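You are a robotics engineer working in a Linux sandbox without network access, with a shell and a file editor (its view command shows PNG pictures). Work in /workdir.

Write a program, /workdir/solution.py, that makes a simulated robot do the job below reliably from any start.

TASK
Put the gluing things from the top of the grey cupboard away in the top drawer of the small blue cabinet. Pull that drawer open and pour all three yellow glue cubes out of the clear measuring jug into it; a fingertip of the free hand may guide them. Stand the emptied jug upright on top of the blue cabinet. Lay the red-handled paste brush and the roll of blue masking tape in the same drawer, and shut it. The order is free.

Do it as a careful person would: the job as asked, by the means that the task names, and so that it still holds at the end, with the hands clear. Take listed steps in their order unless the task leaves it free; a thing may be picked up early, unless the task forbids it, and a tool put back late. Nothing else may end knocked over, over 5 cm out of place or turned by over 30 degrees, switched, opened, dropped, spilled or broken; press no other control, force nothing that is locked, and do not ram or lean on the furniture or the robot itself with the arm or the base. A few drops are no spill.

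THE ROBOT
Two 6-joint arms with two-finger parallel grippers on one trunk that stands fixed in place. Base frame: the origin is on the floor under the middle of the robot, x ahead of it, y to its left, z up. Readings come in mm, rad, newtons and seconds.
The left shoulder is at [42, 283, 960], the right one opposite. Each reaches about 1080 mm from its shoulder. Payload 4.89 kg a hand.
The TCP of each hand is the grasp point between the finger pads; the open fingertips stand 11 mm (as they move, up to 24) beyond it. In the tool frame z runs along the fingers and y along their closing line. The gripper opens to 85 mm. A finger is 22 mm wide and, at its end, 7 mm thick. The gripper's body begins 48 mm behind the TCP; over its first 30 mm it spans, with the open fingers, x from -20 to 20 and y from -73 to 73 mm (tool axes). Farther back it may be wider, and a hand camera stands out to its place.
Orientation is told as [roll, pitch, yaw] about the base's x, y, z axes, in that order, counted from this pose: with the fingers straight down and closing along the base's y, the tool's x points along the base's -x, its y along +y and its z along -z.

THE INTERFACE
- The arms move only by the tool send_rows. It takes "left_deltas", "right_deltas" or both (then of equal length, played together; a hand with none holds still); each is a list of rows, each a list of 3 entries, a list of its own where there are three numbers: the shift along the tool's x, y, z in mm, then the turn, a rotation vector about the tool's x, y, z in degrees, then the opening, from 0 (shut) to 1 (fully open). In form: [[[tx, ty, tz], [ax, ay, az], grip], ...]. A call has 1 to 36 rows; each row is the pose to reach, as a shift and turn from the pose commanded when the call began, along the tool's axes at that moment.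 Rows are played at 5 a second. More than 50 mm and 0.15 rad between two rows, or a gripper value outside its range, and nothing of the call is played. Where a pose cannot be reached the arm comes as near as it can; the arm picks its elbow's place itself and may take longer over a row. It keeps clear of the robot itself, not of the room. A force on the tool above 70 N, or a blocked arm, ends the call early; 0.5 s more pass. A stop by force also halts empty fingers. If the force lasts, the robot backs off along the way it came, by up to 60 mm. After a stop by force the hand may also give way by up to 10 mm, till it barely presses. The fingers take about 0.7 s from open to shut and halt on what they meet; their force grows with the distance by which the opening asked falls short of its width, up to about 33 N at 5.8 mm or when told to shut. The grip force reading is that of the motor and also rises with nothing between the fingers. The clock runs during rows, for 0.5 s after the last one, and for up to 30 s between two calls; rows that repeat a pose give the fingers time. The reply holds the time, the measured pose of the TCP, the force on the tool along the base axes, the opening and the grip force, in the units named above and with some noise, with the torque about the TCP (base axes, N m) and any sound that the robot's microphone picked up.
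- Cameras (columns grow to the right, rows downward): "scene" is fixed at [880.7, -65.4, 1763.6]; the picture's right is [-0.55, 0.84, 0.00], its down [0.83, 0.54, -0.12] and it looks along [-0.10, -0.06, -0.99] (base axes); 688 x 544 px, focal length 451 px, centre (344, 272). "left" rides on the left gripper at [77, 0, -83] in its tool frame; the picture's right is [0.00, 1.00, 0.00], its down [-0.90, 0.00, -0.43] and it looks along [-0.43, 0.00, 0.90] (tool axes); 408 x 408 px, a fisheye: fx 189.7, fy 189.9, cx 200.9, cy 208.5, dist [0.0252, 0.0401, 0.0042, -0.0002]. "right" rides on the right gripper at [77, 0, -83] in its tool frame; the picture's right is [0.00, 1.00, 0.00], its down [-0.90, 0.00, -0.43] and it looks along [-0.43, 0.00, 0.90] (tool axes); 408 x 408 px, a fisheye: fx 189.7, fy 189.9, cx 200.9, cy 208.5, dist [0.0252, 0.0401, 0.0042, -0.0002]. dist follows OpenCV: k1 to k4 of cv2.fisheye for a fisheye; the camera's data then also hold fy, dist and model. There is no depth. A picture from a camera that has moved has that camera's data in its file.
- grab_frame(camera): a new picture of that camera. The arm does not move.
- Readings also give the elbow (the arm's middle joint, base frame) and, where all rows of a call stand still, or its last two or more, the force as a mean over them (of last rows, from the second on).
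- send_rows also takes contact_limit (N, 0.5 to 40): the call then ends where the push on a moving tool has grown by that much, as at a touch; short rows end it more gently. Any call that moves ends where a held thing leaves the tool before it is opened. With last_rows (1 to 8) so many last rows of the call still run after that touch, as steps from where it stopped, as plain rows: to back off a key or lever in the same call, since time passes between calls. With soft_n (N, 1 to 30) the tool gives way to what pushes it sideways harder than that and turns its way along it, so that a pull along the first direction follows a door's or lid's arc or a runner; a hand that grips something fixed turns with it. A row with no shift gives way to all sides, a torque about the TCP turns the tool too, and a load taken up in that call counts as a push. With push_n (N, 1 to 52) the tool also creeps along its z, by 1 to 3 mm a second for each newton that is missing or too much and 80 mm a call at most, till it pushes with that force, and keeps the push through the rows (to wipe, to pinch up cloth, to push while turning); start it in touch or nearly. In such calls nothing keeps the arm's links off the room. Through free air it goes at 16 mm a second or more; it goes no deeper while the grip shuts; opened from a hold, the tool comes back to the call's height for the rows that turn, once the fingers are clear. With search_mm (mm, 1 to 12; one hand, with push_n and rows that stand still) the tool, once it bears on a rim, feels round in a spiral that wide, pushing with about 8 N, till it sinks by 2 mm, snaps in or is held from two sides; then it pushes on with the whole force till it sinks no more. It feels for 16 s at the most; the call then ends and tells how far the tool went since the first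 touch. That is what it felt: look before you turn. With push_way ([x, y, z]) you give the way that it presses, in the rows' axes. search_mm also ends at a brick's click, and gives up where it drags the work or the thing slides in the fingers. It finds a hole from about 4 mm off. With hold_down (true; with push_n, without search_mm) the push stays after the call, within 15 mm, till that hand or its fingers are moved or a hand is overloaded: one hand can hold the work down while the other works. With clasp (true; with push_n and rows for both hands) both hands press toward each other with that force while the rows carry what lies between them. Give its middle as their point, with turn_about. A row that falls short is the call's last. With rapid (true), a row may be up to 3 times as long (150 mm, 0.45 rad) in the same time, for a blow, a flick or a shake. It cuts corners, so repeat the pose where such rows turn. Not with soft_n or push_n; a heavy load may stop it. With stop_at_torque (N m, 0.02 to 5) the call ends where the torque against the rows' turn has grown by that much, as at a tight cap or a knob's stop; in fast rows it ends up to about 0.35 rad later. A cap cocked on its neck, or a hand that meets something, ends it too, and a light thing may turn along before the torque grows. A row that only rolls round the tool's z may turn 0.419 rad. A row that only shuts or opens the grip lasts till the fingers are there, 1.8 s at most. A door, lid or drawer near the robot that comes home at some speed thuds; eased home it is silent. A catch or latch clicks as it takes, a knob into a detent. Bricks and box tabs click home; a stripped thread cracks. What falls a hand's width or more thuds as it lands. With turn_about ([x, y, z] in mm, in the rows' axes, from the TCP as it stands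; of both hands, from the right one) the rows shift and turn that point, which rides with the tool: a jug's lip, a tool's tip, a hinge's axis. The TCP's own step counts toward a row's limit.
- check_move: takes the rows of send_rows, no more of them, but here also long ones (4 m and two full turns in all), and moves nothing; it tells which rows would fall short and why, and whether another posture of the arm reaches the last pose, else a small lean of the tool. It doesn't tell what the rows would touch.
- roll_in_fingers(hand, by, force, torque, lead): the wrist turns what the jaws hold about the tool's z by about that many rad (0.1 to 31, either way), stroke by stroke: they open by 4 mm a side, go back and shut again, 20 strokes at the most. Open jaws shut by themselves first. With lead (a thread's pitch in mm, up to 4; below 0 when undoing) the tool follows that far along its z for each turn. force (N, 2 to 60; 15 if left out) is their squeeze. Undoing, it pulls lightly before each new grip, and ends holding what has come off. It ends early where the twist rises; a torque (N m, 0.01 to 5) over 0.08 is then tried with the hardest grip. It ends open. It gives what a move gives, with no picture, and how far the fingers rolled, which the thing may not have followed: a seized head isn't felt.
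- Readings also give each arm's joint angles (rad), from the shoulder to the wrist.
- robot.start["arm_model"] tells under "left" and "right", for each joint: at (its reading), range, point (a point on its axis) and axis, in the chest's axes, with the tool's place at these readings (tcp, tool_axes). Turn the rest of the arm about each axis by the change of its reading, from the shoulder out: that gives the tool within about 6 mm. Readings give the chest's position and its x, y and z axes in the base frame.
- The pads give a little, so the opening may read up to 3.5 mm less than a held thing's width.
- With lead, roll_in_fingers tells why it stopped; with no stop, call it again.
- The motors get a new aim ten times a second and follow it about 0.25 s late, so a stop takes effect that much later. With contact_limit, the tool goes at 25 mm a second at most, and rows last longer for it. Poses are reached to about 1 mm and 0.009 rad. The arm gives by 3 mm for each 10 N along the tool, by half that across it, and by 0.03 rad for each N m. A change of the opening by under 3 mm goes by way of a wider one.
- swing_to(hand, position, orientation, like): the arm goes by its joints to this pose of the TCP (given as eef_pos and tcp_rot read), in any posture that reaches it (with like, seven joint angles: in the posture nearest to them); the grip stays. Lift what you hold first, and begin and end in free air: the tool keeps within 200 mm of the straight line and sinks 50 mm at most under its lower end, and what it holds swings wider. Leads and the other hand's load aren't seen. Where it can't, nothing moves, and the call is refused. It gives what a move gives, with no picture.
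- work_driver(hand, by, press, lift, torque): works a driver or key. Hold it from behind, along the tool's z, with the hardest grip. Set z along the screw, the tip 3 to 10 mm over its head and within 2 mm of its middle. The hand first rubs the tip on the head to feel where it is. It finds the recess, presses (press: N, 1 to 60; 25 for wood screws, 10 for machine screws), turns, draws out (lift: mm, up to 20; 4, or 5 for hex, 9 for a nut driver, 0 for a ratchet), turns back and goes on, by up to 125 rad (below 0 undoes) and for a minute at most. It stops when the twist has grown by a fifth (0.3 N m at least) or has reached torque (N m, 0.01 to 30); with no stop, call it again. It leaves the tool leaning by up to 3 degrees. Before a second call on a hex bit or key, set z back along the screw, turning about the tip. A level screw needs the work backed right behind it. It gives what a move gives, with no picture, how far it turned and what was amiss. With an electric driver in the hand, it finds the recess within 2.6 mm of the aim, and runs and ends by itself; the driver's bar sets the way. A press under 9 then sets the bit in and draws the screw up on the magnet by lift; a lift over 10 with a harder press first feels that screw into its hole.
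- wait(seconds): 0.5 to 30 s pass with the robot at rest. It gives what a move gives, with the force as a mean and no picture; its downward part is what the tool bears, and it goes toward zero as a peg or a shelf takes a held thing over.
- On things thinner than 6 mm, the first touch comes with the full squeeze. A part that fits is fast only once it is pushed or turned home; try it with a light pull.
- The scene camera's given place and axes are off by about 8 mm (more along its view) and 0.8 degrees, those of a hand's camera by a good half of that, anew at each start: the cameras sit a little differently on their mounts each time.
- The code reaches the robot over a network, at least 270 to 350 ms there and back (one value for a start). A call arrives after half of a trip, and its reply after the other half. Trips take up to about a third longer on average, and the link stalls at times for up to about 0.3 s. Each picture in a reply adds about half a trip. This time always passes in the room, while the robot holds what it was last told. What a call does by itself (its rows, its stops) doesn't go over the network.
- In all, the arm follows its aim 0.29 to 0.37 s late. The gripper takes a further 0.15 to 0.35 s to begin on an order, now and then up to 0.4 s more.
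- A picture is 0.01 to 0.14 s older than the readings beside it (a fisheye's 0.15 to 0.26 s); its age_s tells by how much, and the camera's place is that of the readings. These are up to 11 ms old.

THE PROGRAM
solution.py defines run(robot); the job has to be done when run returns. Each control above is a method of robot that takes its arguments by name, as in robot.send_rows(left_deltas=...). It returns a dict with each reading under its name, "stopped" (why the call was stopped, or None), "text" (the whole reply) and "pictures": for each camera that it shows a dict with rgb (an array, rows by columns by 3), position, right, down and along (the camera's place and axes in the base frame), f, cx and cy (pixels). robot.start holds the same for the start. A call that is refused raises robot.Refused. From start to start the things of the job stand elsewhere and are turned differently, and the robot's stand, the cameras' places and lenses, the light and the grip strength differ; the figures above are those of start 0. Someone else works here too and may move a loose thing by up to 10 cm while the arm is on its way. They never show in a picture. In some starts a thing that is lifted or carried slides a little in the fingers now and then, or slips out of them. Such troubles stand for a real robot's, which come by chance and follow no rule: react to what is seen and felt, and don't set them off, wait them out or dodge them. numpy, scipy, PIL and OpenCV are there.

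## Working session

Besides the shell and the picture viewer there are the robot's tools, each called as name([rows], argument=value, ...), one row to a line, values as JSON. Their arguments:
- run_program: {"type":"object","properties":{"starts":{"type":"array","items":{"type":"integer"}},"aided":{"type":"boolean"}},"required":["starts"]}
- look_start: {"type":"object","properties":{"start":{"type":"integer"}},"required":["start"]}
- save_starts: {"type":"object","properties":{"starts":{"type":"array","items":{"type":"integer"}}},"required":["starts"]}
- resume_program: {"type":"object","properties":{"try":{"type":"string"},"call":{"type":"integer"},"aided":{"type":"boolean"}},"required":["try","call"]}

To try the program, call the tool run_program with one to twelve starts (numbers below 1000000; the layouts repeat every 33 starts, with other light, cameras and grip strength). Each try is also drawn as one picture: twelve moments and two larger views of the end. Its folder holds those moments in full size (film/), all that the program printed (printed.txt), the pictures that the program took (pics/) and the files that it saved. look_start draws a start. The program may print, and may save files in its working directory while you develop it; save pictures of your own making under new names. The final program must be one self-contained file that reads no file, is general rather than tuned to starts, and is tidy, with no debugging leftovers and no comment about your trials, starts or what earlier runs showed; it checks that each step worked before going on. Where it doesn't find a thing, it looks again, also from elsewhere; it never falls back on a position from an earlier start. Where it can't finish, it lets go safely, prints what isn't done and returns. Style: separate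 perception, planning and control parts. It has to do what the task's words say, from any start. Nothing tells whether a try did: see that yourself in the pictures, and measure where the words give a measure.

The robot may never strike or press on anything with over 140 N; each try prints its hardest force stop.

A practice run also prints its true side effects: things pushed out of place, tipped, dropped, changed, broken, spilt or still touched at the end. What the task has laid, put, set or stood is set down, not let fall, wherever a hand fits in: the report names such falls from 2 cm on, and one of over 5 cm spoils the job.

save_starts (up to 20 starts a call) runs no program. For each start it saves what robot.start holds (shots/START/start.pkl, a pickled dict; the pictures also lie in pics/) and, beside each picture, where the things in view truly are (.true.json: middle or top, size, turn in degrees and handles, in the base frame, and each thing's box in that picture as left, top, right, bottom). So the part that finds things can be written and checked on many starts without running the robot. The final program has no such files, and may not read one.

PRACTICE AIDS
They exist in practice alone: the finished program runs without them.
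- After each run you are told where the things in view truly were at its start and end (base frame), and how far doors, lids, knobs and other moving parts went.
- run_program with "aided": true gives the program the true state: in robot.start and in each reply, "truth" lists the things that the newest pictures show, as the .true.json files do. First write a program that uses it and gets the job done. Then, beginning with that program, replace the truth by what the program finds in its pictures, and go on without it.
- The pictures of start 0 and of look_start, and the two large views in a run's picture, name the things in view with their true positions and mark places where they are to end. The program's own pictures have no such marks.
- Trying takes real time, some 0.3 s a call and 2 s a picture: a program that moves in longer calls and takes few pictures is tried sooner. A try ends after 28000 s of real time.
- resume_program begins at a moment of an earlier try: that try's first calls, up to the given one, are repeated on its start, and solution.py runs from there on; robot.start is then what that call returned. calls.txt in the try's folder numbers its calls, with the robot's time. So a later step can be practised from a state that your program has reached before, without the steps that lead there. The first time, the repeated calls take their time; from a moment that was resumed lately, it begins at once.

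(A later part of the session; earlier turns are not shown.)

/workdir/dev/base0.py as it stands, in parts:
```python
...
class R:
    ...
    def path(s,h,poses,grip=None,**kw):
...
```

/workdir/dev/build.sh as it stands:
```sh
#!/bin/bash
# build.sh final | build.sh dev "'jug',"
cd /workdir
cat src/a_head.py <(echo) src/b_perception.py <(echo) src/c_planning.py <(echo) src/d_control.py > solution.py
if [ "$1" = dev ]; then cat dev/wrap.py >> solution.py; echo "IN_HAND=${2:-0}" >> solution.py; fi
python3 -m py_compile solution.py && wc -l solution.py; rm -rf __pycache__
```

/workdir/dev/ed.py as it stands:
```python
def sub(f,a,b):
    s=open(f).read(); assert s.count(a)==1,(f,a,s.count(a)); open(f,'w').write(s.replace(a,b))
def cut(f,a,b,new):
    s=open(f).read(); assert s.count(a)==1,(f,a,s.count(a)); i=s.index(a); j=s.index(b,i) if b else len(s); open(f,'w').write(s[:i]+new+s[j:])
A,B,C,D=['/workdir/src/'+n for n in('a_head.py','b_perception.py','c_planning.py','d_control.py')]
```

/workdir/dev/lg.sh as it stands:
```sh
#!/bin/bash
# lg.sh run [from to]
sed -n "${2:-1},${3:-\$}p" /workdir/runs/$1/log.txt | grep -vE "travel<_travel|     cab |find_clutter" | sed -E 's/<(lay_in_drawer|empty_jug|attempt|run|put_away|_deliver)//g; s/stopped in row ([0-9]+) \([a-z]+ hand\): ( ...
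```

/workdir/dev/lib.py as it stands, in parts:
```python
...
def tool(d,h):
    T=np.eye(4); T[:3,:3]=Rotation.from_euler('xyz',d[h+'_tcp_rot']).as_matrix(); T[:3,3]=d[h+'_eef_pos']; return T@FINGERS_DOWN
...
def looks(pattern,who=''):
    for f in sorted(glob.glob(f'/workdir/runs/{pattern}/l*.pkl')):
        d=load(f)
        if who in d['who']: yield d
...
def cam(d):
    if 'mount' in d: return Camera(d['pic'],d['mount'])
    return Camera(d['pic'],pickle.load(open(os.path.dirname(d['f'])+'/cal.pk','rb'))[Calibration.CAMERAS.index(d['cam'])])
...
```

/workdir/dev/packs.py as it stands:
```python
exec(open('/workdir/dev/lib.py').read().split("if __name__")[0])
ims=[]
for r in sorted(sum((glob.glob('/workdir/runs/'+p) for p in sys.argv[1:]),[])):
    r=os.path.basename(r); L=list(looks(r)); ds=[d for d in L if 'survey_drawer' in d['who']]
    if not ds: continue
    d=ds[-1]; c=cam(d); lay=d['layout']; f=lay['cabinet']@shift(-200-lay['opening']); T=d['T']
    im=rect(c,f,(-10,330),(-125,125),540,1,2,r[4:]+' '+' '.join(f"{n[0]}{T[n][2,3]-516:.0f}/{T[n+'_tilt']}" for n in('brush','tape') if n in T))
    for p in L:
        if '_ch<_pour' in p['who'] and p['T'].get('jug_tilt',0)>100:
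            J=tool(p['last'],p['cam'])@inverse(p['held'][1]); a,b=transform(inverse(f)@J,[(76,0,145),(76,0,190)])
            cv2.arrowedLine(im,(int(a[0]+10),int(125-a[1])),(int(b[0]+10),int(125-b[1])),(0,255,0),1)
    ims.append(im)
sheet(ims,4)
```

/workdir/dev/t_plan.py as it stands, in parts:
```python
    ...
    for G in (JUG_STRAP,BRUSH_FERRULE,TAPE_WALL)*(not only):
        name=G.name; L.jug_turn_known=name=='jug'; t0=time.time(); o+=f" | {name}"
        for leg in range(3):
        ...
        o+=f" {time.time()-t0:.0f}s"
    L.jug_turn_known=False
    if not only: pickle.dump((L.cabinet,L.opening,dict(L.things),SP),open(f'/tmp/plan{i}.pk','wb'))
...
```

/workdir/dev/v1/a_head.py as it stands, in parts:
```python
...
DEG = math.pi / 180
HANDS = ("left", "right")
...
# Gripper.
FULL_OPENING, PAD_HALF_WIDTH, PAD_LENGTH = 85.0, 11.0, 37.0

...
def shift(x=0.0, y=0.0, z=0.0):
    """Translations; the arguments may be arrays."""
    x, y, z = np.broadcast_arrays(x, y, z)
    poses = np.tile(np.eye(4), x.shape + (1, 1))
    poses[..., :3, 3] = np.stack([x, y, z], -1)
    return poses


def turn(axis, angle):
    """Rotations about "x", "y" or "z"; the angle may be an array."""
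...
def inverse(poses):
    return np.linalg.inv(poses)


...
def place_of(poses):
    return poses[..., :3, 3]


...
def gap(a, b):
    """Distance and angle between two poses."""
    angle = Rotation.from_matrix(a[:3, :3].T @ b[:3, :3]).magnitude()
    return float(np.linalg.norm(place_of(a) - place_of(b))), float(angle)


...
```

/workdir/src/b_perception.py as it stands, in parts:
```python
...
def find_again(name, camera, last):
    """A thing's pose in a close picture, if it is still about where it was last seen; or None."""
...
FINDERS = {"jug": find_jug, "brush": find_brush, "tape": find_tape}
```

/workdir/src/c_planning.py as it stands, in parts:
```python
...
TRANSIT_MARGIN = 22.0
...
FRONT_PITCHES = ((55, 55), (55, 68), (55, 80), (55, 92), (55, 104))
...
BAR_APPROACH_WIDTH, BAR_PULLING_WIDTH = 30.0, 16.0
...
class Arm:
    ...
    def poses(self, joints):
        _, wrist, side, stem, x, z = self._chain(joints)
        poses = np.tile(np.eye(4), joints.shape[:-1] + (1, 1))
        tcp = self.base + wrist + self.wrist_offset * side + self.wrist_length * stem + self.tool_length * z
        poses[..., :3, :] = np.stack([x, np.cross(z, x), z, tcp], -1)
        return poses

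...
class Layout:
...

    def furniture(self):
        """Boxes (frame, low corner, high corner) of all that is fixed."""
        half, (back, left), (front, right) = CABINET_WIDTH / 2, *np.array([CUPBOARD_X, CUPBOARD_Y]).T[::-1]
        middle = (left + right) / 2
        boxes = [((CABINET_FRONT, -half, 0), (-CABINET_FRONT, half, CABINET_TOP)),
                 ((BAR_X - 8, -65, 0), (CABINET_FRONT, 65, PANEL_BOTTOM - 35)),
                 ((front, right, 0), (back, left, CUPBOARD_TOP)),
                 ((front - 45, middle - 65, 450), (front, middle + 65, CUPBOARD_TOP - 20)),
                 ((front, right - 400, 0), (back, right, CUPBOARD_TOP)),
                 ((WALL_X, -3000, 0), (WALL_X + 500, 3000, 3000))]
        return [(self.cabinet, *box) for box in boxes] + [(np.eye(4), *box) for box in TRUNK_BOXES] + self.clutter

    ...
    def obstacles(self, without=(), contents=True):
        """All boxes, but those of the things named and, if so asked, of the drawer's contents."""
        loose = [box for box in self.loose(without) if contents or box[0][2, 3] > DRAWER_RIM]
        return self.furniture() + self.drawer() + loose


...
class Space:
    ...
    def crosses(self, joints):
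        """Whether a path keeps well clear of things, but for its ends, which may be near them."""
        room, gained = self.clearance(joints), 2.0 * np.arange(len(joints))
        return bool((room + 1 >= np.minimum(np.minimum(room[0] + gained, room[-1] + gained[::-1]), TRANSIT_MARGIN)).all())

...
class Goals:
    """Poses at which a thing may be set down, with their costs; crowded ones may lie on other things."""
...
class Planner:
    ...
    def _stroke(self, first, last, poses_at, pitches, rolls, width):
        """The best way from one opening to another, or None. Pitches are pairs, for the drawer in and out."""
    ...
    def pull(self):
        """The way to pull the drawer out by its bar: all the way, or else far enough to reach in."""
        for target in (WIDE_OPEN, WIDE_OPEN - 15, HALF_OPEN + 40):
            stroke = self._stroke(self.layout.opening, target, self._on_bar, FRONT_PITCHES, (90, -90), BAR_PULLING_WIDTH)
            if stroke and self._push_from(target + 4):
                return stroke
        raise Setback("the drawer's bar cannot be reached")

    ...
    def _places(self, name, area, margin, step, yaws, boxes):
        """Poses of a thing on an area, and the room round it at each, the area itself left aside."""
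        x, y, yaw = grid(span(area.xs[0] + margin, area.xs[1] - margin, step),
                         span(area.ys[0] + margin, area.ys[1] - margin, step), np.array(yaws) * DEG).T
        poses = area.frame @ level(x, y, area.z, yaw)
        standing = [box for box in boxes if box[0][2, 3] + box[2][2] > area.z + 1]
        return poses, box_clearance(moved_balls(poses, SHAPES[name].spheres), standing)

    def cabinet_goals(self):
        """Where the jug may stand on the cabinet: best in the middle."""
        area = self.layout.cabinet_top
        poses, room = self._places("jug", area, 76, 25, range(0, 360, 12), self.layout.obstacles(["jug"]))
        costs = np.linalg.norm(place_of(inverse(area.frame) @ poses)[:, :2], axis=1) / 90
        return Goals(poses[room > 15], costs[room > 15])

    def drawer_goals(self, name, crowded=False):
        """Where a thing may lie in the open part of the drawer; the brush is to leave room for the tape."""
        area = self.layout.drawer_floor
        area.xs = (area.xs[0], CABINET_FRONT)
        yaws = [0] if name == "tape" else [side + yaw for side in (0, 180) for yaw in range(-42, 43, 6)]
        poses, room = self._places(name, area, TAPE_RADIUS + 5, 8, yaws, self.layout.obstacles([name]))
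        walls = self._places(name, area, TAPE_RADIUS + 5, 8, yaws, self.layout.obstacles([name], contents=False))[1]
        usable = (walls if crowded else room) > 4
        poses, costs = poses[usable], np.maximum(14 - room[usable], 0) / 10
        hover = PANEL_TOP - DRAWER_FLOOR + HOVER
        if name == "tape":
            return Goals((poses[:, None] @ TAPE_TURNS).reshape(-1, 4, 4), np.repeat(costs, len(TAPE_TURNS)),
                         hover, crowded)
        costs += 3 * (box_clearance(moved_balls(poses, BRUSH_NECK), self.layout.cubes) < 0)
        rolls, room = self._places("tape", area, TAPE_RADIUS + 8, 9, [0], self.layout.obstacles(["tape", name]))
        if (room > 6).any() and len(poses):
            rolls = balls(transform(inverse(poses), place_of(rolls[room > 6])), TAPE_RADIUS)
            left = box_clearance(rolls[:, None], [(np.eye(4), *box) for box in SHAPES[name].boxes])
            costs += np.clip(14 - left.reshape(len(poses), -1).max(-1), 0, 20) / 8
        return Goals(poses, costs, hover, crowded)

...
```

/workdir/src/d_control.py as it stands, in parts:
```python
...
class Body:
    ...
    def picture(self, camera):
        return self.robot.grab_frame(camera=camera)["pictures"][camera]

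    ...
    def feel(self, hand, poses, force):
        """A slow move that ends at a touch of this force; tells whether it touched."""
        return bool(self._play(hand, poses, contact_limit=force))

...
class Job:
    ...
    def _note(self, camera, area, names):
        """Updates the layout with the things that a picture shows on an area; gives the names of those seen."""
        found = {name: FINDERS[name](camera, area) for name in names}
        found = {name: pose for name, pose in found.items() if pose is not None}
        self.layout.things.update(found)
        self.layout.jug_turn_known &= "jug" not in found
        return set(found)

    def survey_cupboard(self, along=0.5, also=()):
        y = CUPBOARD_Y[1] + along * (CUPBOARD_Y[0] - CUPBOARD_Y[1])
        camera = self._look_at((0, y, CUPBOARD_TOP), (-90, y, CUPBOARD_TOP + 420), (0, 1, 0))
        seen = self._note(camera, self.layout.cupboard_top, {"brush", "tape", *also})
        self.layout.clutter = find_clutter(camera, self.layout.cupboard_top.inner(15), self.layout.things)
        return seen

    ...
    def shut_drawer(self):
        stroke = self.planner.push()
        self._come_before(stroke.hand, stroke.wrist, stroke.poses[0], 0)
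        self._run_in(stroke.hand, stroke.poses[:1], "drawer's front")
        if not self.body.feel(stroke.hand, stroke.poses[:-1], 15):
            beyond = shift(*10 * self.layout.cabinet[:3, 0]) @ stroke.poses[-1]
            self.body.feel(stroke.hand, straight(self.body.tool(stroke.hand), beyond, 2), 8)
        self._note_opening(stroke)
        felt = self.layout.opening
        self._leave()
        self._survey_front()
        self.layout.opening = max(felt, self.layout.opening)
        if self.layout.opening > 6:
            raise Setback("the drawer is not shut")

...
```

View /workdir/dev/m.png

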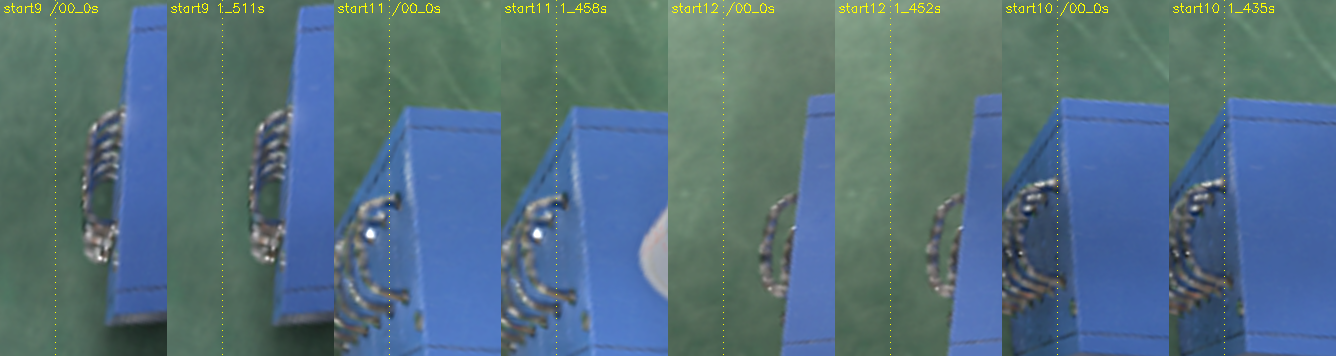

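```bash
cd /workdir; cat > /tmp/e.py <<'E'
exec(open('/workdir/dev/ed.py').read())
sub(D,"if not self.body.feel(stroke.hand, stroke.poses[:-1], 15):","if not self.body.feel(stroke.hand, stroke.poses[:1 + np.argmax(stroke.openings < 45)], 15):")
E
python3 /tmp/e.py; n=$(grep -n "survey_cupboard<locate<lay" runs/013_start14/log.txt | head -1 | cut -d: -f1); W=200 dev/lg.sh 013_start14 $n | head -75; python3 dev/packs.py '013*'
```

```text
68 look right survey_cupboard<locate jug[869,155,620]83/0 brush[861,-612,800]0/0 tape[964,-481,800]127/0 300.8
     found tape [964,-481,800] -0 err (-0.1,-0.0,-127.0)
     found brush [860,-613,800] -0 err (-0.5,-1.1,-0.3)
     delivery ('right',1,1.1,'lean',0,'') 0.2s
70 t273.9 r send 1 grip<_come_before<_take [893,-613,933] w 78.6 F [0.0,0.5,-0.1] T [-0.01,-0.02,0.0] 
71 look right _track<_take jug[869,155,620]83/0 brush[861,-612,800]0/0 tape[964,-481,800]127/0 300.8
     found brush [859,-614,800] -3 err (-1.5,-2.2,-3.5)
72 t278.1 r send 11 feel<_run_in<_take [894,-616,885] w 78.6 F [0.0,1.0,0.5] T [0.01,0.01,0.0] 
73 look right _track<_take jug[869,155,620]83/0 brush[861,-612,800]0/0 tape[964,-481,800]127/0 300.8
     found brush [859,-614,800] -1 err (-2.2,-2.4,-0.8)
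74 t281.7 r send 8 feel<_run_in<_take [893,-614,852] w 78.6 F [-0.4,-0.2,-0.5] T [0.02,0.01,-0.02] 
75 look right _track<_take jug[869,155,620]83/0 brush[861,-612,800]0/0 tape[964,-481,800]127/0 300.8
     found brush [858,-615,800] 0 err (-3.1,-2.9,0.1)
76 t285.1 r send 7 feel<_run_in<_take [893,-615,825] w 78.6 F [0.4,-0.2,-0.8] T [0.0,-0.02,0.01] 
77 t287.5 r send 1 grip<_take [893,-615,825] w 51.2 F [0.2,0.7,-0.2] T [-0.03,-0.01,-0.04] 
78 t289.6 r send 4 move<_carry<_take [892,-616,870] w 34.6 F [1.0,0.3,0.5] T [-0.02,0.05,-0.03] 
!! SETBACK the brush is not rightly in the fingers
79 t291.8 r send 1 grip<_let_go<recover [893,-616,870] w 61.7 F [-0.1,0.4,0.5] T [0.01,0.0,0.01] 
80 t294.7 r send 9 move<_leave<_let_go [891,-614,1000] w 61.7 F [0.0,0.3,-0.1] T [0.0,-0.01,0.0] 
82 look right survey_cupboard<locate jug[869,155,620]83/0 brush[868,-615,800]-4/0 tape[964,-481,800]127/0 300.8
     found tape [964,-482,800] -0 err (-0.2,0.7,-127.0)
     found brush [868,-616,800] -3 err (-0.2,-0.7,0.6)
     delivery ('right',1,1.5,'lean',12,'') 0.5s
84 t311.1 r send 1 grip<_come_before<_take [875,-619,934] w 78.0 F [-0.1,-0.8,-0.3] T [0.0,0.01,-0.02] 
85 look right _track<_take jug[869,155,620]83/0 brush[868,-615,800]-4/0 tape[964,-481,800]127/0 300.8
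     found brush [866,-618,800] -7 err (-1.8,-3.2,-3.1)
86 t315.3 r send 11 feel<_run_in<_take [885,-618,885] w 78.0 F [1.2,0.7,-0.1] T [0.03,0.03,-0.02] 
87 look right _track<_take jug[869,155,620]83/0 brush[868,-615,800]-4/0 tape[964,-481,800]127/0 300.8
     found brush [866,-619,800] -5 err (-2.2,-3.8,-0.6)
88 t318.8 r send 8 feel<_run_in<_take [890,-622,854] w 78.0 F [-0.8,-0.1,-0.3] T [0.02,0.02,0.0] 
89 look right _track<_take jug[869,155,620]83/0 brush[944,-629,800]-3/0 tape[964,-481,800]127/0 300.8
     found brush [942,-632,800] -5 err (-1.7,-2.8,-2.1)
!! SETBACK the brush is no longer where it was
90 t321.9 r send 6 move<_leave<recover [868,-620,961] w 78.0 F [0.1,-0.2,0.2] T [-0.03,-0.02,0.02] 
92 look right survey_cupboard<locate jug[869,155,620]83/0 brush[944,-629,800]-3/0 tape[964,-481,800]127/0 300.8
     found tape [963,-482,800] -0 err (-0.2,0.8,-127.0)
     found brush [942,-630,800] -2 err (-2.0,-0.7,0.7)
     delivery ('right',1,1.9,'lean',12,'') 0.7s
94 look right _track<_take jug[869,155,620]83/0 brush[944,-629,800]-3/0 tape[964,-481,800]127/0 300.8
     found brush [942,-632,800] -6 err (-1.9,-2.9,-2.8)
95 t340.4 r send 12 feel<_run_in<_take [959,-632,884] w 78.0 F [-0.3,-0.5,0.1] T [0.01,-0.01,0.0] 
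96 look right _track<_take jug[869,155,620]83/0 brush[944,-629,800]-3/0 tape[964,-481,800]127/0 300.8
     found brush [941,-633,800] -4 err (-2.7,-3.9,-1.0)
97 t344.0 r send 8 feel<_run_in<_take [965,-635,853] w 78.0 F [0.4,-0.4,-0.8] T [0.01,0.01,-0.04] 
98 look right _track<_take jug[869,155,620]83/0 brush[944,-629,800]-3/0 tape[964,-481,800]127/0 300.8
     found brush [944,-633,800] -3 err (0.1,-3.8,-0.1)
99 t347.4 r send 7 feel<_run_in<_take [972,-633,827] w 78.0 F [0.3,-0.4,0.2] T [0.01,0.01,-0.02] 
100 t349.9 r send 1 grip<_take [972,-633,827] w 51.4 F [0.1,-0.2,0.1] T [0.0,0.0,-0.03] 
101 t351.7 r send 4 move<_carry<_take [971,-636,870] w 51.4 F [0.0,-0.5,0.2] T [-0.01,-0.03,0.02] 
102 t354.9 r send 30 move<_carry<_set_down [910,-540,919] w 0.1 F [0.9,-0.1,-0.4] T [0.05,0.01,0.0] STOP 11 the held thing left the tool
!! SETBACK the right arm did not get there: STOP 11 the held thing left the tool
103 t356.9 r send 1 grip<_let_go<recover [910,-541,921] w 62.7 F [-0.4,-0.7,-0.4] T [0.0,0.0,-0.02] 
104 t359.7 r send 9 move<_leave<_let_go [908,-540,1053] w 62.7 F [0.0,0.4,0.4] T [-0.01,0.03,-0.02] 
106 look right survey_cupboard<locate jug[869,155,620]83/0 brush[944,-601,800]-13/0 tape[964,-481,800]127/0 300.8
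     found tape [964,-482,800] -0 err (-0.5,0.4,-127.0)
     found brush [943,-603,800] -15 err (-0.3,-2.2,-2.2)
     delivery ('right',1,2.0,'lean',13,'') 1.1s
108 t377.9 r send 1 grip<_come_before<_take [949,-617,937] w 78.9 F [-0.3,-0.5,-1.2] T [0.01,-0.01,0.04] 
109 look right _track<_take jug[869,155,620]83/0 brush[944,-601,800]-13/0 tape[964,-481,800]127/0 300.8
     found brush [944,-601,800] -13 err (0.2,-0.2,-0.5)
110 t382.2 r send 12 feel<_run_in<_take [959,-612,887] w 78.9 F [0.2,-0.3,-0.2] T [0.01,0.0,0.0] 
111 look right _track<_take jug[869,155,620]83/0 brush[944,-601,800]-13/0 tape[964,-481,800]127/0 300.8
     found brush [944,-600,800] -12 err (0.1,1.4,0.6)
112 t385.6 r send 8 feel<_run_in<_take [967,-608,857] w 78.9 F [-0.1,0.3,0.1] T [-0.02,-0.02,0.0] 
113 look right _track<_take jug[869,155,620]83/0 brush[944,-601,800]-13/0 tape[964,-481,800]127/0 300.8
     found brush [947,-602,800] -13 err (3.0,-0.2,-0.5)
114 t389.0 r send 7 feel<_run_in<_take [974,-608,828] w 78.9 F [0.1,0.1,0.3] T [0.01,0.0,0.01] 
115 t391.5 r send 1 grip<_take [974,-608,828] w 51.8 F [-0.3,0.2,0.1] T [-0.01,0.01,0.0] 
116 t393.3 r send 4 move<_carry<_take [973,-608,873] w 51.8 F [0.1,0.2,-1.3] T [-0.02,0.0,0.02] 
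117 t399.9 r send 27 move<_carry<_set_down [678,-157,925] w 50.8 F [-0.2,-0.8,-0.8] T [0.02,0.03,0.02] 
118 t406.1 r send 26 move<_carry<_set_down [517,90,649] w 50.8 F [0.8,0.2,-0.2] T [0.0,0.0,0.03] 
119 t411.2 r send 20 feel<_lower<_set_down [517,90,591] w 50.8 F [0.5,0.2,-0.7] T [-0.01,0.0,0.02] 
120 t415.5 r send 20 feel<_lower<_set_down [518,89,547] w 50.8 F [0.3,-0.9,0.1] T [-0.01,0.02,0.02] STOP 17 the force on the tool change
121 t417.1 r send 1 grip<_let_go<_set_down [518,88,547] w 62.0 F [-0.7,0.0,0.8] T [-0.02,-0.02,-0.01] 
122 t419.9 r send 9 move<_leave<_let_go [518,88,677] w 62.0 F [0.8,-0.9,-0.1] T [-0.03,-0.02,-0.01] 
```

View /workdir/dev/m.png

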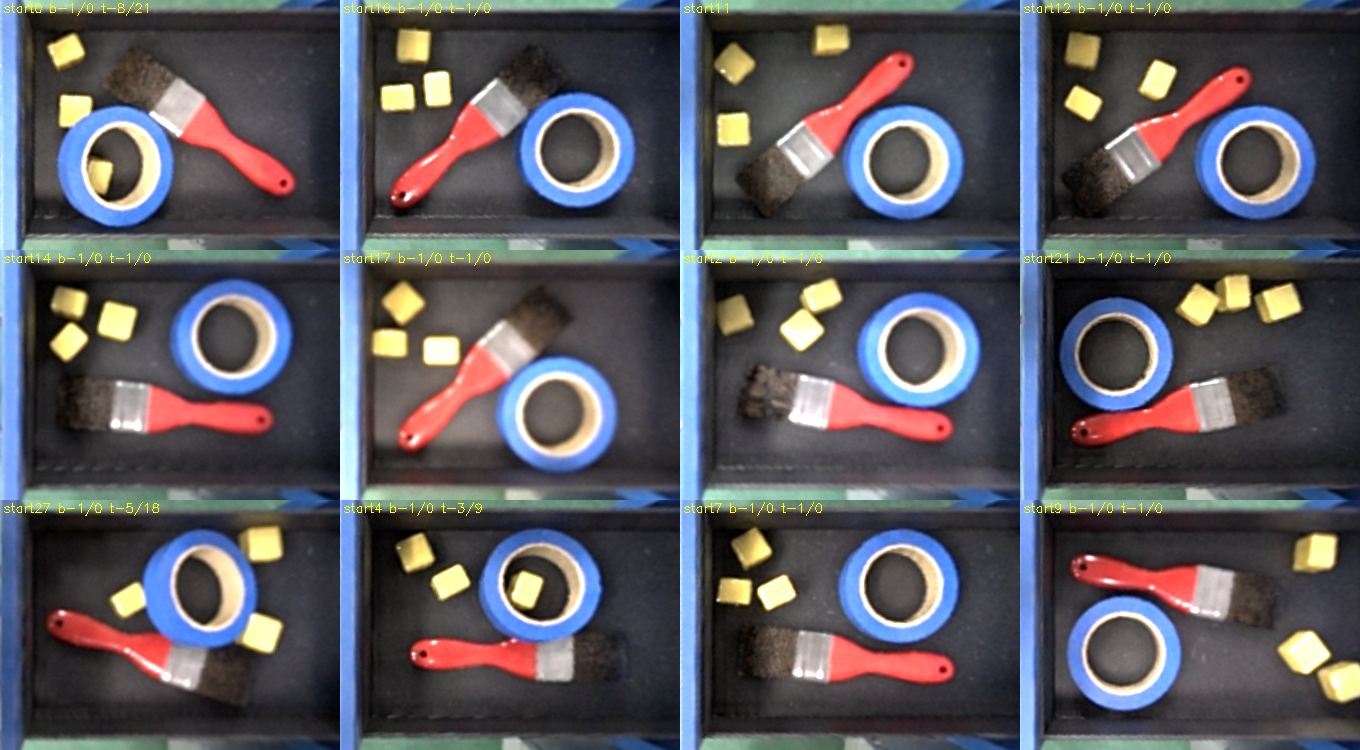

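```bash
cd /workdir; cat > /tmp/v.py <<'E'
exec(open('/workdir/dev/lib.py').read().split("if __name__")[0])
for r in sorted(glob.glob('runs/01[0123]*')):
    r=os.path.basename(r); prev=None
    for d in looks(r):
        T=d['T']
        if prev is not None:
            for n in ('jug','brush','tape'):
                if n in T and n in prev['T'] and T[n][2,3]>790 and prev['T'][n][2,3]>790 and not d['held'] and not prev['held'] and gap(T[n],prev['T'][n])[0]>8:
                    def dist(q): return min(round(float(np.linalg.norm(place_of(tool(q['last'],h))-place_of(prev['T'][n])))) for h in HANDS)
                    print(r,n,'moved',round(gap(T[n],prev['T'][n])[0]),round(gap(T[n],prev['T'][n])[1]/DEG),prev['f'][-7:-4],prev['who'][:9],dist(prev),'->',d['f'][-7:-4],d['who'][:9],dist(d))
        prev=d
E
python3 /tmp/v.py; cat > dev/t_j11.py <<'E'
exec(open('/workdir/dev/lib.py').read().split("if __name__")[0])
rng=np.random.default_rng(0); bad=0;n=0
for d in looks('013*','_track'):
    T=d['T']
    if 'jug' not in T or T['jug'][2,3]<790: continue
    c=cam(d); J=T['jug']; o=[]
    for r in (2,12,30,80):
        a=rng.uniform(0,7); t=time.time(); o.append(find_again('jug',c,J@shift(r*math.cos(a),r*math.sin(a))@turn('z',rng.uniform(-1,1)*r/400)) is not None)
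    n+=1
    if o!=[True,False,False,False]: print(d['f'],o)
print(n,time.time()-t)
E
python3 dev/t_j11.py
```

```text
39 0.9345536231994629Traceback (most recent call last):
  File "/tmp/v.py", line 8, in <module>
    if n in T and n in prev['T'] and T[n][2,3]>790 and prev['T'][n][2,3]>790 and not d['held'] and not prev['held'] and gap(T[n],prev['T'][n])[0]>8:
                                                                                     ~^^^^^^^^
KeyError: 'held'
```

```bash
cd /workdir; sed -i "s/01\[0123\]/01[123]/" /tmp/v.py; python3 /tmp/v.py
```

```text
012_start16 tape moved 68 1 097 _track<_t 148 -> 099 _track<_t 104
012_start31 brush moved 79 7 103 _track<_t 93 -> 105 _track<_t 63
013_start0 brush moved 96 11 070 _track<_t 90 -> 072 _track<_t 61
013_start14 brush moved 77 1 087 _track<_t 87 -> 089 _track<_t 59
013_start14 brush moved 28 10 098 _track<_t 57 -> 106 survey_cu 379
013_start2 tape moved 55 0 092 _track<_t 148 -> 094 _track<_t 103
013_start4 tape moved 92 1 092 _track<_t 150 -> 094 _track<_t 102
013_start9 jug moved 83 165 034 _track<_t 177 -> 044 survey_cu 471
013_start9 brush moved 97 1 082 _track<_t 90 -> 084 _track<_t 64
```

```bash
cd /workdir; dev/build.sh final; cat > dev/lint.py <<'E'
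import ast,re,collections
s=open('/workdir/solution.py').read(); t=ast.parse(s)
words=collections.Counter(re.findall(r'[A-Za-z_]\w*',s))
for n in ast.walk(t):
    names=[]
    if isinstance(n,(ast.FunctionDef,ast.ClassDef)): names=[n.name]
    elif isinstance(n,ast.Name) and isinstance(n.ctx,ast.Store): names=[n.id]
    elif isinstance(n,ast.Attribute) and isinstance(n.ctx,ast.Store): names=[n.attr]
    elif isinstance(n,ast.alias): names=[n.asname or n.name]
    for k in names:
        if words[k]<2 and not k.startswith('__') and k!='run': print('unused',k,getattr(n,'lineno',''))
for f in ast.walk(t):
    if isinstance(f,ast.FunctionDef):
        loads={n.id for n in ast.walk(f) if isinstance(n,ast.Name) and isinstance(n.ctx,ast.Load)}
        for k in {n.id for n in ast.walk(f) if isinstance(n,ast.Name) and isinstance(n.ctx,ast.Store)}|{a.arg for a in f.args.args}:
            if k not in loads and k not in('_','self'): print('unused local',f.name,k)
for i,l in enumerate(s.split('\n'),1):
    if len(l)>120: print('long',i,len(l),l.strip()[:60])
E
python3 dev/lint.py; export OMP_NUM_THREADS=1; (timeout 540 python3 dev/t_plan.py $(seq 100 132) > /tmp/a.txt 2>&1 & timeout 540 python3 dev/t_plan.py $(seq 200 232) > /tmp/b.txt 2>&1; wait); cat /tmp/a.txt /tmp/b.txt | wc -l;  cat /tmp/a.txt /tmp/b.txt | grep -E "NONE|>|Error|c[5-9]\." | sed -E 's/cab\[[^]]*\] drw [^|]*//; s/\([^)]*\)//g'
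```

```text
1899 solution.py
unused PAD_LENGTH 49
long 987 122 return bool((room + 1 >= np.minimum(np.minimum(room[0] + gai
long 1241 121 stroke = self._stroke(self.layout.opening, target, self._on_
66
105 | jug r+1 c2.2 l0  > r-1 c2.3 l87 pour[1.8]  12s | brush r+1 c0.2 l0  1s | tape r+1 c0.5 l0  1s | push l-1 p2-35
115 | jug r+1 c2.8 l30  > l-1 c1.1 l87 pour[0.7]  3s | brush r+1 c3.5 l45  > l+1 c1.2 l24  3s | tape NONE 1s | push l+1 p22-35
121 | jug r-1 c2.0 l87 pour[0.2]  1s | brush r+1 c0.2 l0  1s | tape r+1 c4.9 l12  > r+1 c4.5 l0  > NONE 240s | push NONE
124 | jug r+1 c2.1 l0  > l+1 c1.9 l87 pour[0.5]  5s | brush r+1 c0.3 l0  1s | tape r+1 c0.7 l0  1s | push r+1 p14-35
126 | jug l+1 c2.2 l30  > r-1 c1.2 l87 pour[0.9]  2s | brush NONE 1s | tape l+1 c0.9 l12  0s | push r-1 p22-35
128 | jug r+1 c1.4 l0  > l-1 c1.1 l87 pour[0.7]  3s | brush r+1 c3.8 l5  1s | tape r+1 c4.9 l45  CROWDED 0s | push l+1 p22-35
130 | jug r+1 c4.7 l78 pour[2.2]  1s | brush r+1 c0.8 l0  1s | tape r+1 c4.3 l10  CROWDED 46s | push NONE
131 | jug r+1 c1.6 l0  > r-1 c1.4 l87 pour[1.1]  4s | brush r+1 c0.7 l0  1s | tape r+1 c0.8 l0  0s | push r-1 p35-35
215 | jug l+1 c3.8 l68 pour[2.1]  1s | brush r+1 c6.9 l45  > l+1 c3.8 l24  4s | tape NONE 1s | push l+1 p22-35
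216 | jug r+1 c1.7 l15  > l-1 c1.1 l87 pour[0.7]  5s | brush r+1 c1.9 l24  2s | tape r+1 c2.0 l24  0s | push l+1 p22-35
221 | jug r-1 c2.0 l87 pour[0.2]  1s | brush r+1 c0.2 l0  1s | tape r+1 c2.4 l24  CROWDED 61s | push NONE
224 | jug r+1 c2.0 l0  > l+1 c1.9 l87 pour[0.5]  9s | brush r+1 c0.3 l0  1s | tape r+1 c0.7 l0  1s | push r+1 p14-35
225 | jug r+1 c1.4 l0  > r-1 c1.3 l87 pour[1.0]  6s | brush r+1 c0.7 l0  1s | tape r+1 c0.3 l0  0s | push r+1 p35-35
226 | jug r-1 c2.5 l87 pour[0.9]  0s | brush r+1 c2.5 l45  > l+1 c0.7 l12  2s | tape l+1 c1.3 l12  0s | push r-1 p22-35
228 | jug r+1 c1.5 l0  > l-1 c1.1 l87 pour[0.7]  5s | brush r+1 c3.8 l13  3s | tape r+1 c2.3 l24  1s | push l+1 p22-35
```

```bash
cd /workdir; cat > /tmp/e.py <<'E'
exec(open('/workdir/dev/ed.py').read())
sub(A,"FULL_OPENING, PAD_HALF_WIDTH, PAD_LENGTH = 85.0, 11.0, 37.0","FULL_OPENING, PAD_HALF_WIDTH = 85.0, 11.0")
sub(C,'''        return bool((room + 1 >= np.minimum(np.minimum(room[0] + gained, room[-1] + gained[::-1]), TRANSIT_MARGIN)).all())''','''        needed = np.minimum(np.minimum(room[0] + gained, room[-1] + gained[::-1]), TRANSIT_MARGIN)
        return bool((room + 1 >= needed).all())''')
sub(C,'''            stroke = self._stroke(self.layout.opening, target, self._on_bar, FRONT_PITCHES, (90, -90), BAR_PULLING_WIDTH)''','''            stroke = self._stroke(self.layout.opening, target, self._on_bar,
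                                  FRONT_PITCHES, (90, -90), BAR_PULLING_WIDTH)''')
sub(C,'''    def furniture(self):''','''    def note(self, name, pose):
        """Takes in a thing's pose from a far picture. That tells the jug's turn only if it has stayed in place."""
        if name == "jug":
            self.jug_turn_known = self.jug_turn_known and gap(pose, self.things["jug"])[0] < 20
            if self.jug_turn_known:
                pose = shift(*place_of(pose - self.things["jug"])) @ self.things["jug"]
        self.things[name] = pose

    def furniture(self):''')
cut(D,'''        found = {name: FINDERS[name](camera, area) for name in names}''','''    def survey_cupboard''','''        seen = set()
        for name in names:
            pose = FINDERS[name](camera, area)
            if pose is not None:
                self.layout.note(name, pose)
                seen.add(name)
        return seen

''')
cut(C,'''        """Where the jug may stand on the cabinet''','''    def drawer_goals''','''        """Where the jug may stand on the cabinet: best in the middle, worst at the front, where it is in the way."""
        area = self.layout.cabinet_top
        poses, room = self._places("jug", area, 76, 25, range(0, 360, 12), self.layout.obstacles(["jug"]))
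        x, y, _ = place_of(inverse(area.frame) @ poses).T
        costs = np.hypot(x, y) / 90 + np.maximum(-50 - x, 0) / 40
        return Goals(poses[room > 15], costs[room > 15])

''')
E
python3 /tmp/e.py; sed -i "s/L.jug_turn_known=name=='jug';/L.jug_turn_known=True;/; s/^    L.jug_turn_known=False$//" dev/t_plan.py; sed -i 's/t0=time.time(); o+=f" | {name}"/t0=time.time(); o+=f" | {name}{place_of(L.things[name])[:2].round().astype(int).tolist()}"/' dev/t_plan.py; export OMP_NUM_THREADS=1; (timeout 540 python3 dev/t_plan.py 15 115 215 315 415 515 121 221 21 8 11 17 > /tmp/a.txt 2>&1 & timeout 540 python3 dev/t_plan.py 26 126 226 326 426 526 130 30 32 12 3 > /tmp/b.txt 2>&1; wait); cat /tmp/a.txt /tmp/b.txt | sed -E 's/ drw [^|]*//; s/pour[^)]*\)//'
```

```text
15 cab[1045.  370.]| jug[970, 38] l+1 c3.4 l68  (0,0,48) 2s | brush[1041, -350] r+1 c6.7 l45 (-140,-378,105) > l+1 c3.6 l24 (-362,-8,144) 2s | tape[1098, -208] r+1 c6.1 l36 (-347,-30,90) CROWDED 2s | push l+1 p22-35
115 cab[1045.  370.]| jug[990, -60] r+1 c2.8 l30 (-140,-338,90) > l-1 c1.1 l87  (0,0,72) 3s | brush[1059, -448] r+1 c3.5 l45 (-140,-418,105) > l+1 c1.2 l24 (-339,-38,12) 3s | tape[1161, -131] NONE 1s | push l+1 p22-35
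215 cab[1045.  370.]| jug[1070, 47] l+1 c3.8 l68  (0,0,48) 1s | brush[954, -400] r+1 c6.9 l45 (-140,-378,105) > l+1 c3.8 l24 (-355,-38,162) 4s | tape[1176, -145] NONE 1s | push l+1 p22-35
315 cab[1045.  370.]| jug[1041, -33] NONE 1s | brush[1038, -450] NONE 3s | tape[1003, -241] r+1 c1.7 l35 (-362,-30,90) 2s | push l+1 p22-35
415 cab[1045.  370.]| jug[1032, -41] NONE 1s | brush[1115, -417] NONE 2s | tape[1011, -257] r+1 c1.7 l35 (-362,-30,90) 1s | push l+1 p22-35
515 cab[1045.  370.]| jug[960, -62] l-1 c1.6 l87  (0,0,72) 1s | brush[1085, -260] r+1 c7.0 l45 (-140,-418,90) > l+1 c2.0 l35 (-347,-38,18) 3s | tape[1135, -115] NONE 1s | push l+1 p22-35
121 cab[945. 270.]| jug[896, -149] r-1 c3.5 l87  (-99,-43,84) 2s | brush[902, -394] r+1 c0.2 l0 (-347,23,-156) 1s | tape[996, -509] r+1 c1.2 l12 (-269,-30,90) 0s | push l-1 p22-35
221 cab[945. 270.]| jug[909, -96] r-1 c3.5 l87  (-99,-43,84) 1s | brush[930, -291] r+1 c0.2 l0 (-339,-38,168) 1s | tape[952, -449] r+1 c1.6 l12 (-269,30,90) 1s | push l-1 p22-35
21 cab[945. 270.]| jug[809, -100] l-1 c1.9 l87  (0,0,72) 2s | brush[834, -320] r+1 c0.8 l0 (-347,-38,12) 1s | tape[1049, -424] r+1 c1.9 l24 (-409,30,144) 0s | push l-1 p22-35
8 cab[945. 220.]| jug[914, -150] r-1 c2.3 l78  (-50,-21,96) 2s | brush[900, -478] r+1 c0.2 l0 (-355,8,-144) 1s | tape[1090, -470] r+1 c2.3 l35 (-269,-30,90) 0s | push r+1 p22-35
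11 cab[895. 270.]| jug[879, -100] r-1 c2.3 l78  (-50,-21,96) 1s | brush[973, -450] r+1 c0.6 l12 (-347,23,-156) 1s | tape[1024, -211] r+1 c1.6 l24 (-269,-30,90) 0s | push l-1 p22-35
17 cab[945. 220.]| jug[870, -108] r-1 c2.3 l78  (-50,-21,96) 1s | brush[782, -592] r+1 c0.3 l0 (-339,-38,168) 1s | tape[848, -380] r+1 c0.8 l0 (-269,30,108) 0s | push r+1 p22-35
26 cab[689. 364.]| jug[875, 73] r-1 c1.3 l87  (-0,-0,84) 1s | brush[1029, -111] r+1 c5.4 l24 (-355,-23,156) 6s | tape[995, 241] l+1 c3.6 l12 (-292,23,72) CROWDED 0s | push r-1 p22-35
126 cab[689. 364.]| jug[975, 77] l+1 c2.2 l30 (-140,-378,90) > r-1 c1.2 l87  (-0,-0,84) 3s | brush[1129, -103] NONE 1s | tape[995, 241] l+1 c0.9 l12 (-362,-23,72) 0s | push r-1 p22-35
226 cab[689. 364.]| jug[874, -27] r-1 c2.5 l87  (-0,-0,84) 1s | brush[1103, -178] r+1 c2.5 l45 (-140,-378,90) > l+1 c0.7 l12 (-339,-38,12) 2s | tape[952, 151] l+1 c1.3 l12 (-409,30,-108) 0s | push r-1 p22-35
326 cab[689. 364.]| jug[970, 106] l+1 c2.2 l30 (-140,-298,90) > r-1 c1.2 l87  (-0,-0,84) 3s | brush[931, -90] r+1 c3.4 l12 (-323,-30,162) 1s | tape[995, 241] l+1 c4.0 l12 (-378,-8,72) CROWDED 0s | push r-1 p22-35
426 cab[689. 364.]| jug[876, -27] r-1 c1.2 l87  (-0,-0,84) 1s | brush[1104, -177] r+1 c3.4 l35 (-347,-38,18) 1s | tape[976, 143] l+1 c1.8 l24 (-409,30,-108) 0s | push r-1 p22-35
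526 cab[689. 364.]| jug[965, 116] l+1 c2.2 l30 (-96,-298,90) > r-1 c1.2 l87  (-0,-0,84) 3s | brush[939, -67] r+1 c3.8 l12 (-362,-15,150) 2s | tape[995, 241] l+1 c3.2 l12 (-292,23,72) CROWDED 0s | push r-1 p22-35
130 cab[845. 370.]| jug[716, 29] l+1 c2.0 l0 (-140,-298,-30) > l+1 c1.8 l87  (-25,21,-12) 13s | brush[789, -323] r+1 c1.6 l5 (-378,8,-42) 2s | tape[933, -468] r+1 c1.9 l24 (-269,30,90) 1s | push l-1 p18-38
30 cab[845. 370.]| jug[770, -56] l+1 c2.5 l68  (0,0,60) 2s | brush[689, -330] r+1 c1.7 l12 (-355,-38,18) 2s | tape[880, -383] r+1 c1.3 l0 (-409,38,144) 1s | push l-1 p18-38
32 cab[945. 220.]| jug[835, -150] r-1 c2.3 l78  (-50,-21,96) 1s | brush[1011, -462] r+1 c0.9 l12 (-331,-38,168) 1s | tape[1035, -198] r+1 c2.0 l35 (-269,30,54) 0s | push r+1 p22-35
12 cab[895. 220.]| jug[820, -194] r-1 c1.4 l78  (-25,-21,96) 1s | brush[805, -400] r+1 c0.6 l0 (-355,8,-144) 1s | tape[1031, -477] r+1 c1.6 l24 (-269,-30,0) 0s | push l-1 p22-35
3 cab[845. 270.]| jug[816, -100] r-1 c1.6 l78  (-25,-21,96) 1s | brush[772, -455] r+1 c0.2 l0 (-355,8,-144) 1s | tape[951, -400] r+1 c0.8 l0 (-269,-30,90) 0s | push l-1 p10-35
```

```bash
cd /workdir; dev/build.sh final; python3 dev/lint.py; mkdir -p dev/v2; cp src/* dev/v2/
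```

```text
1912 solution.py
```

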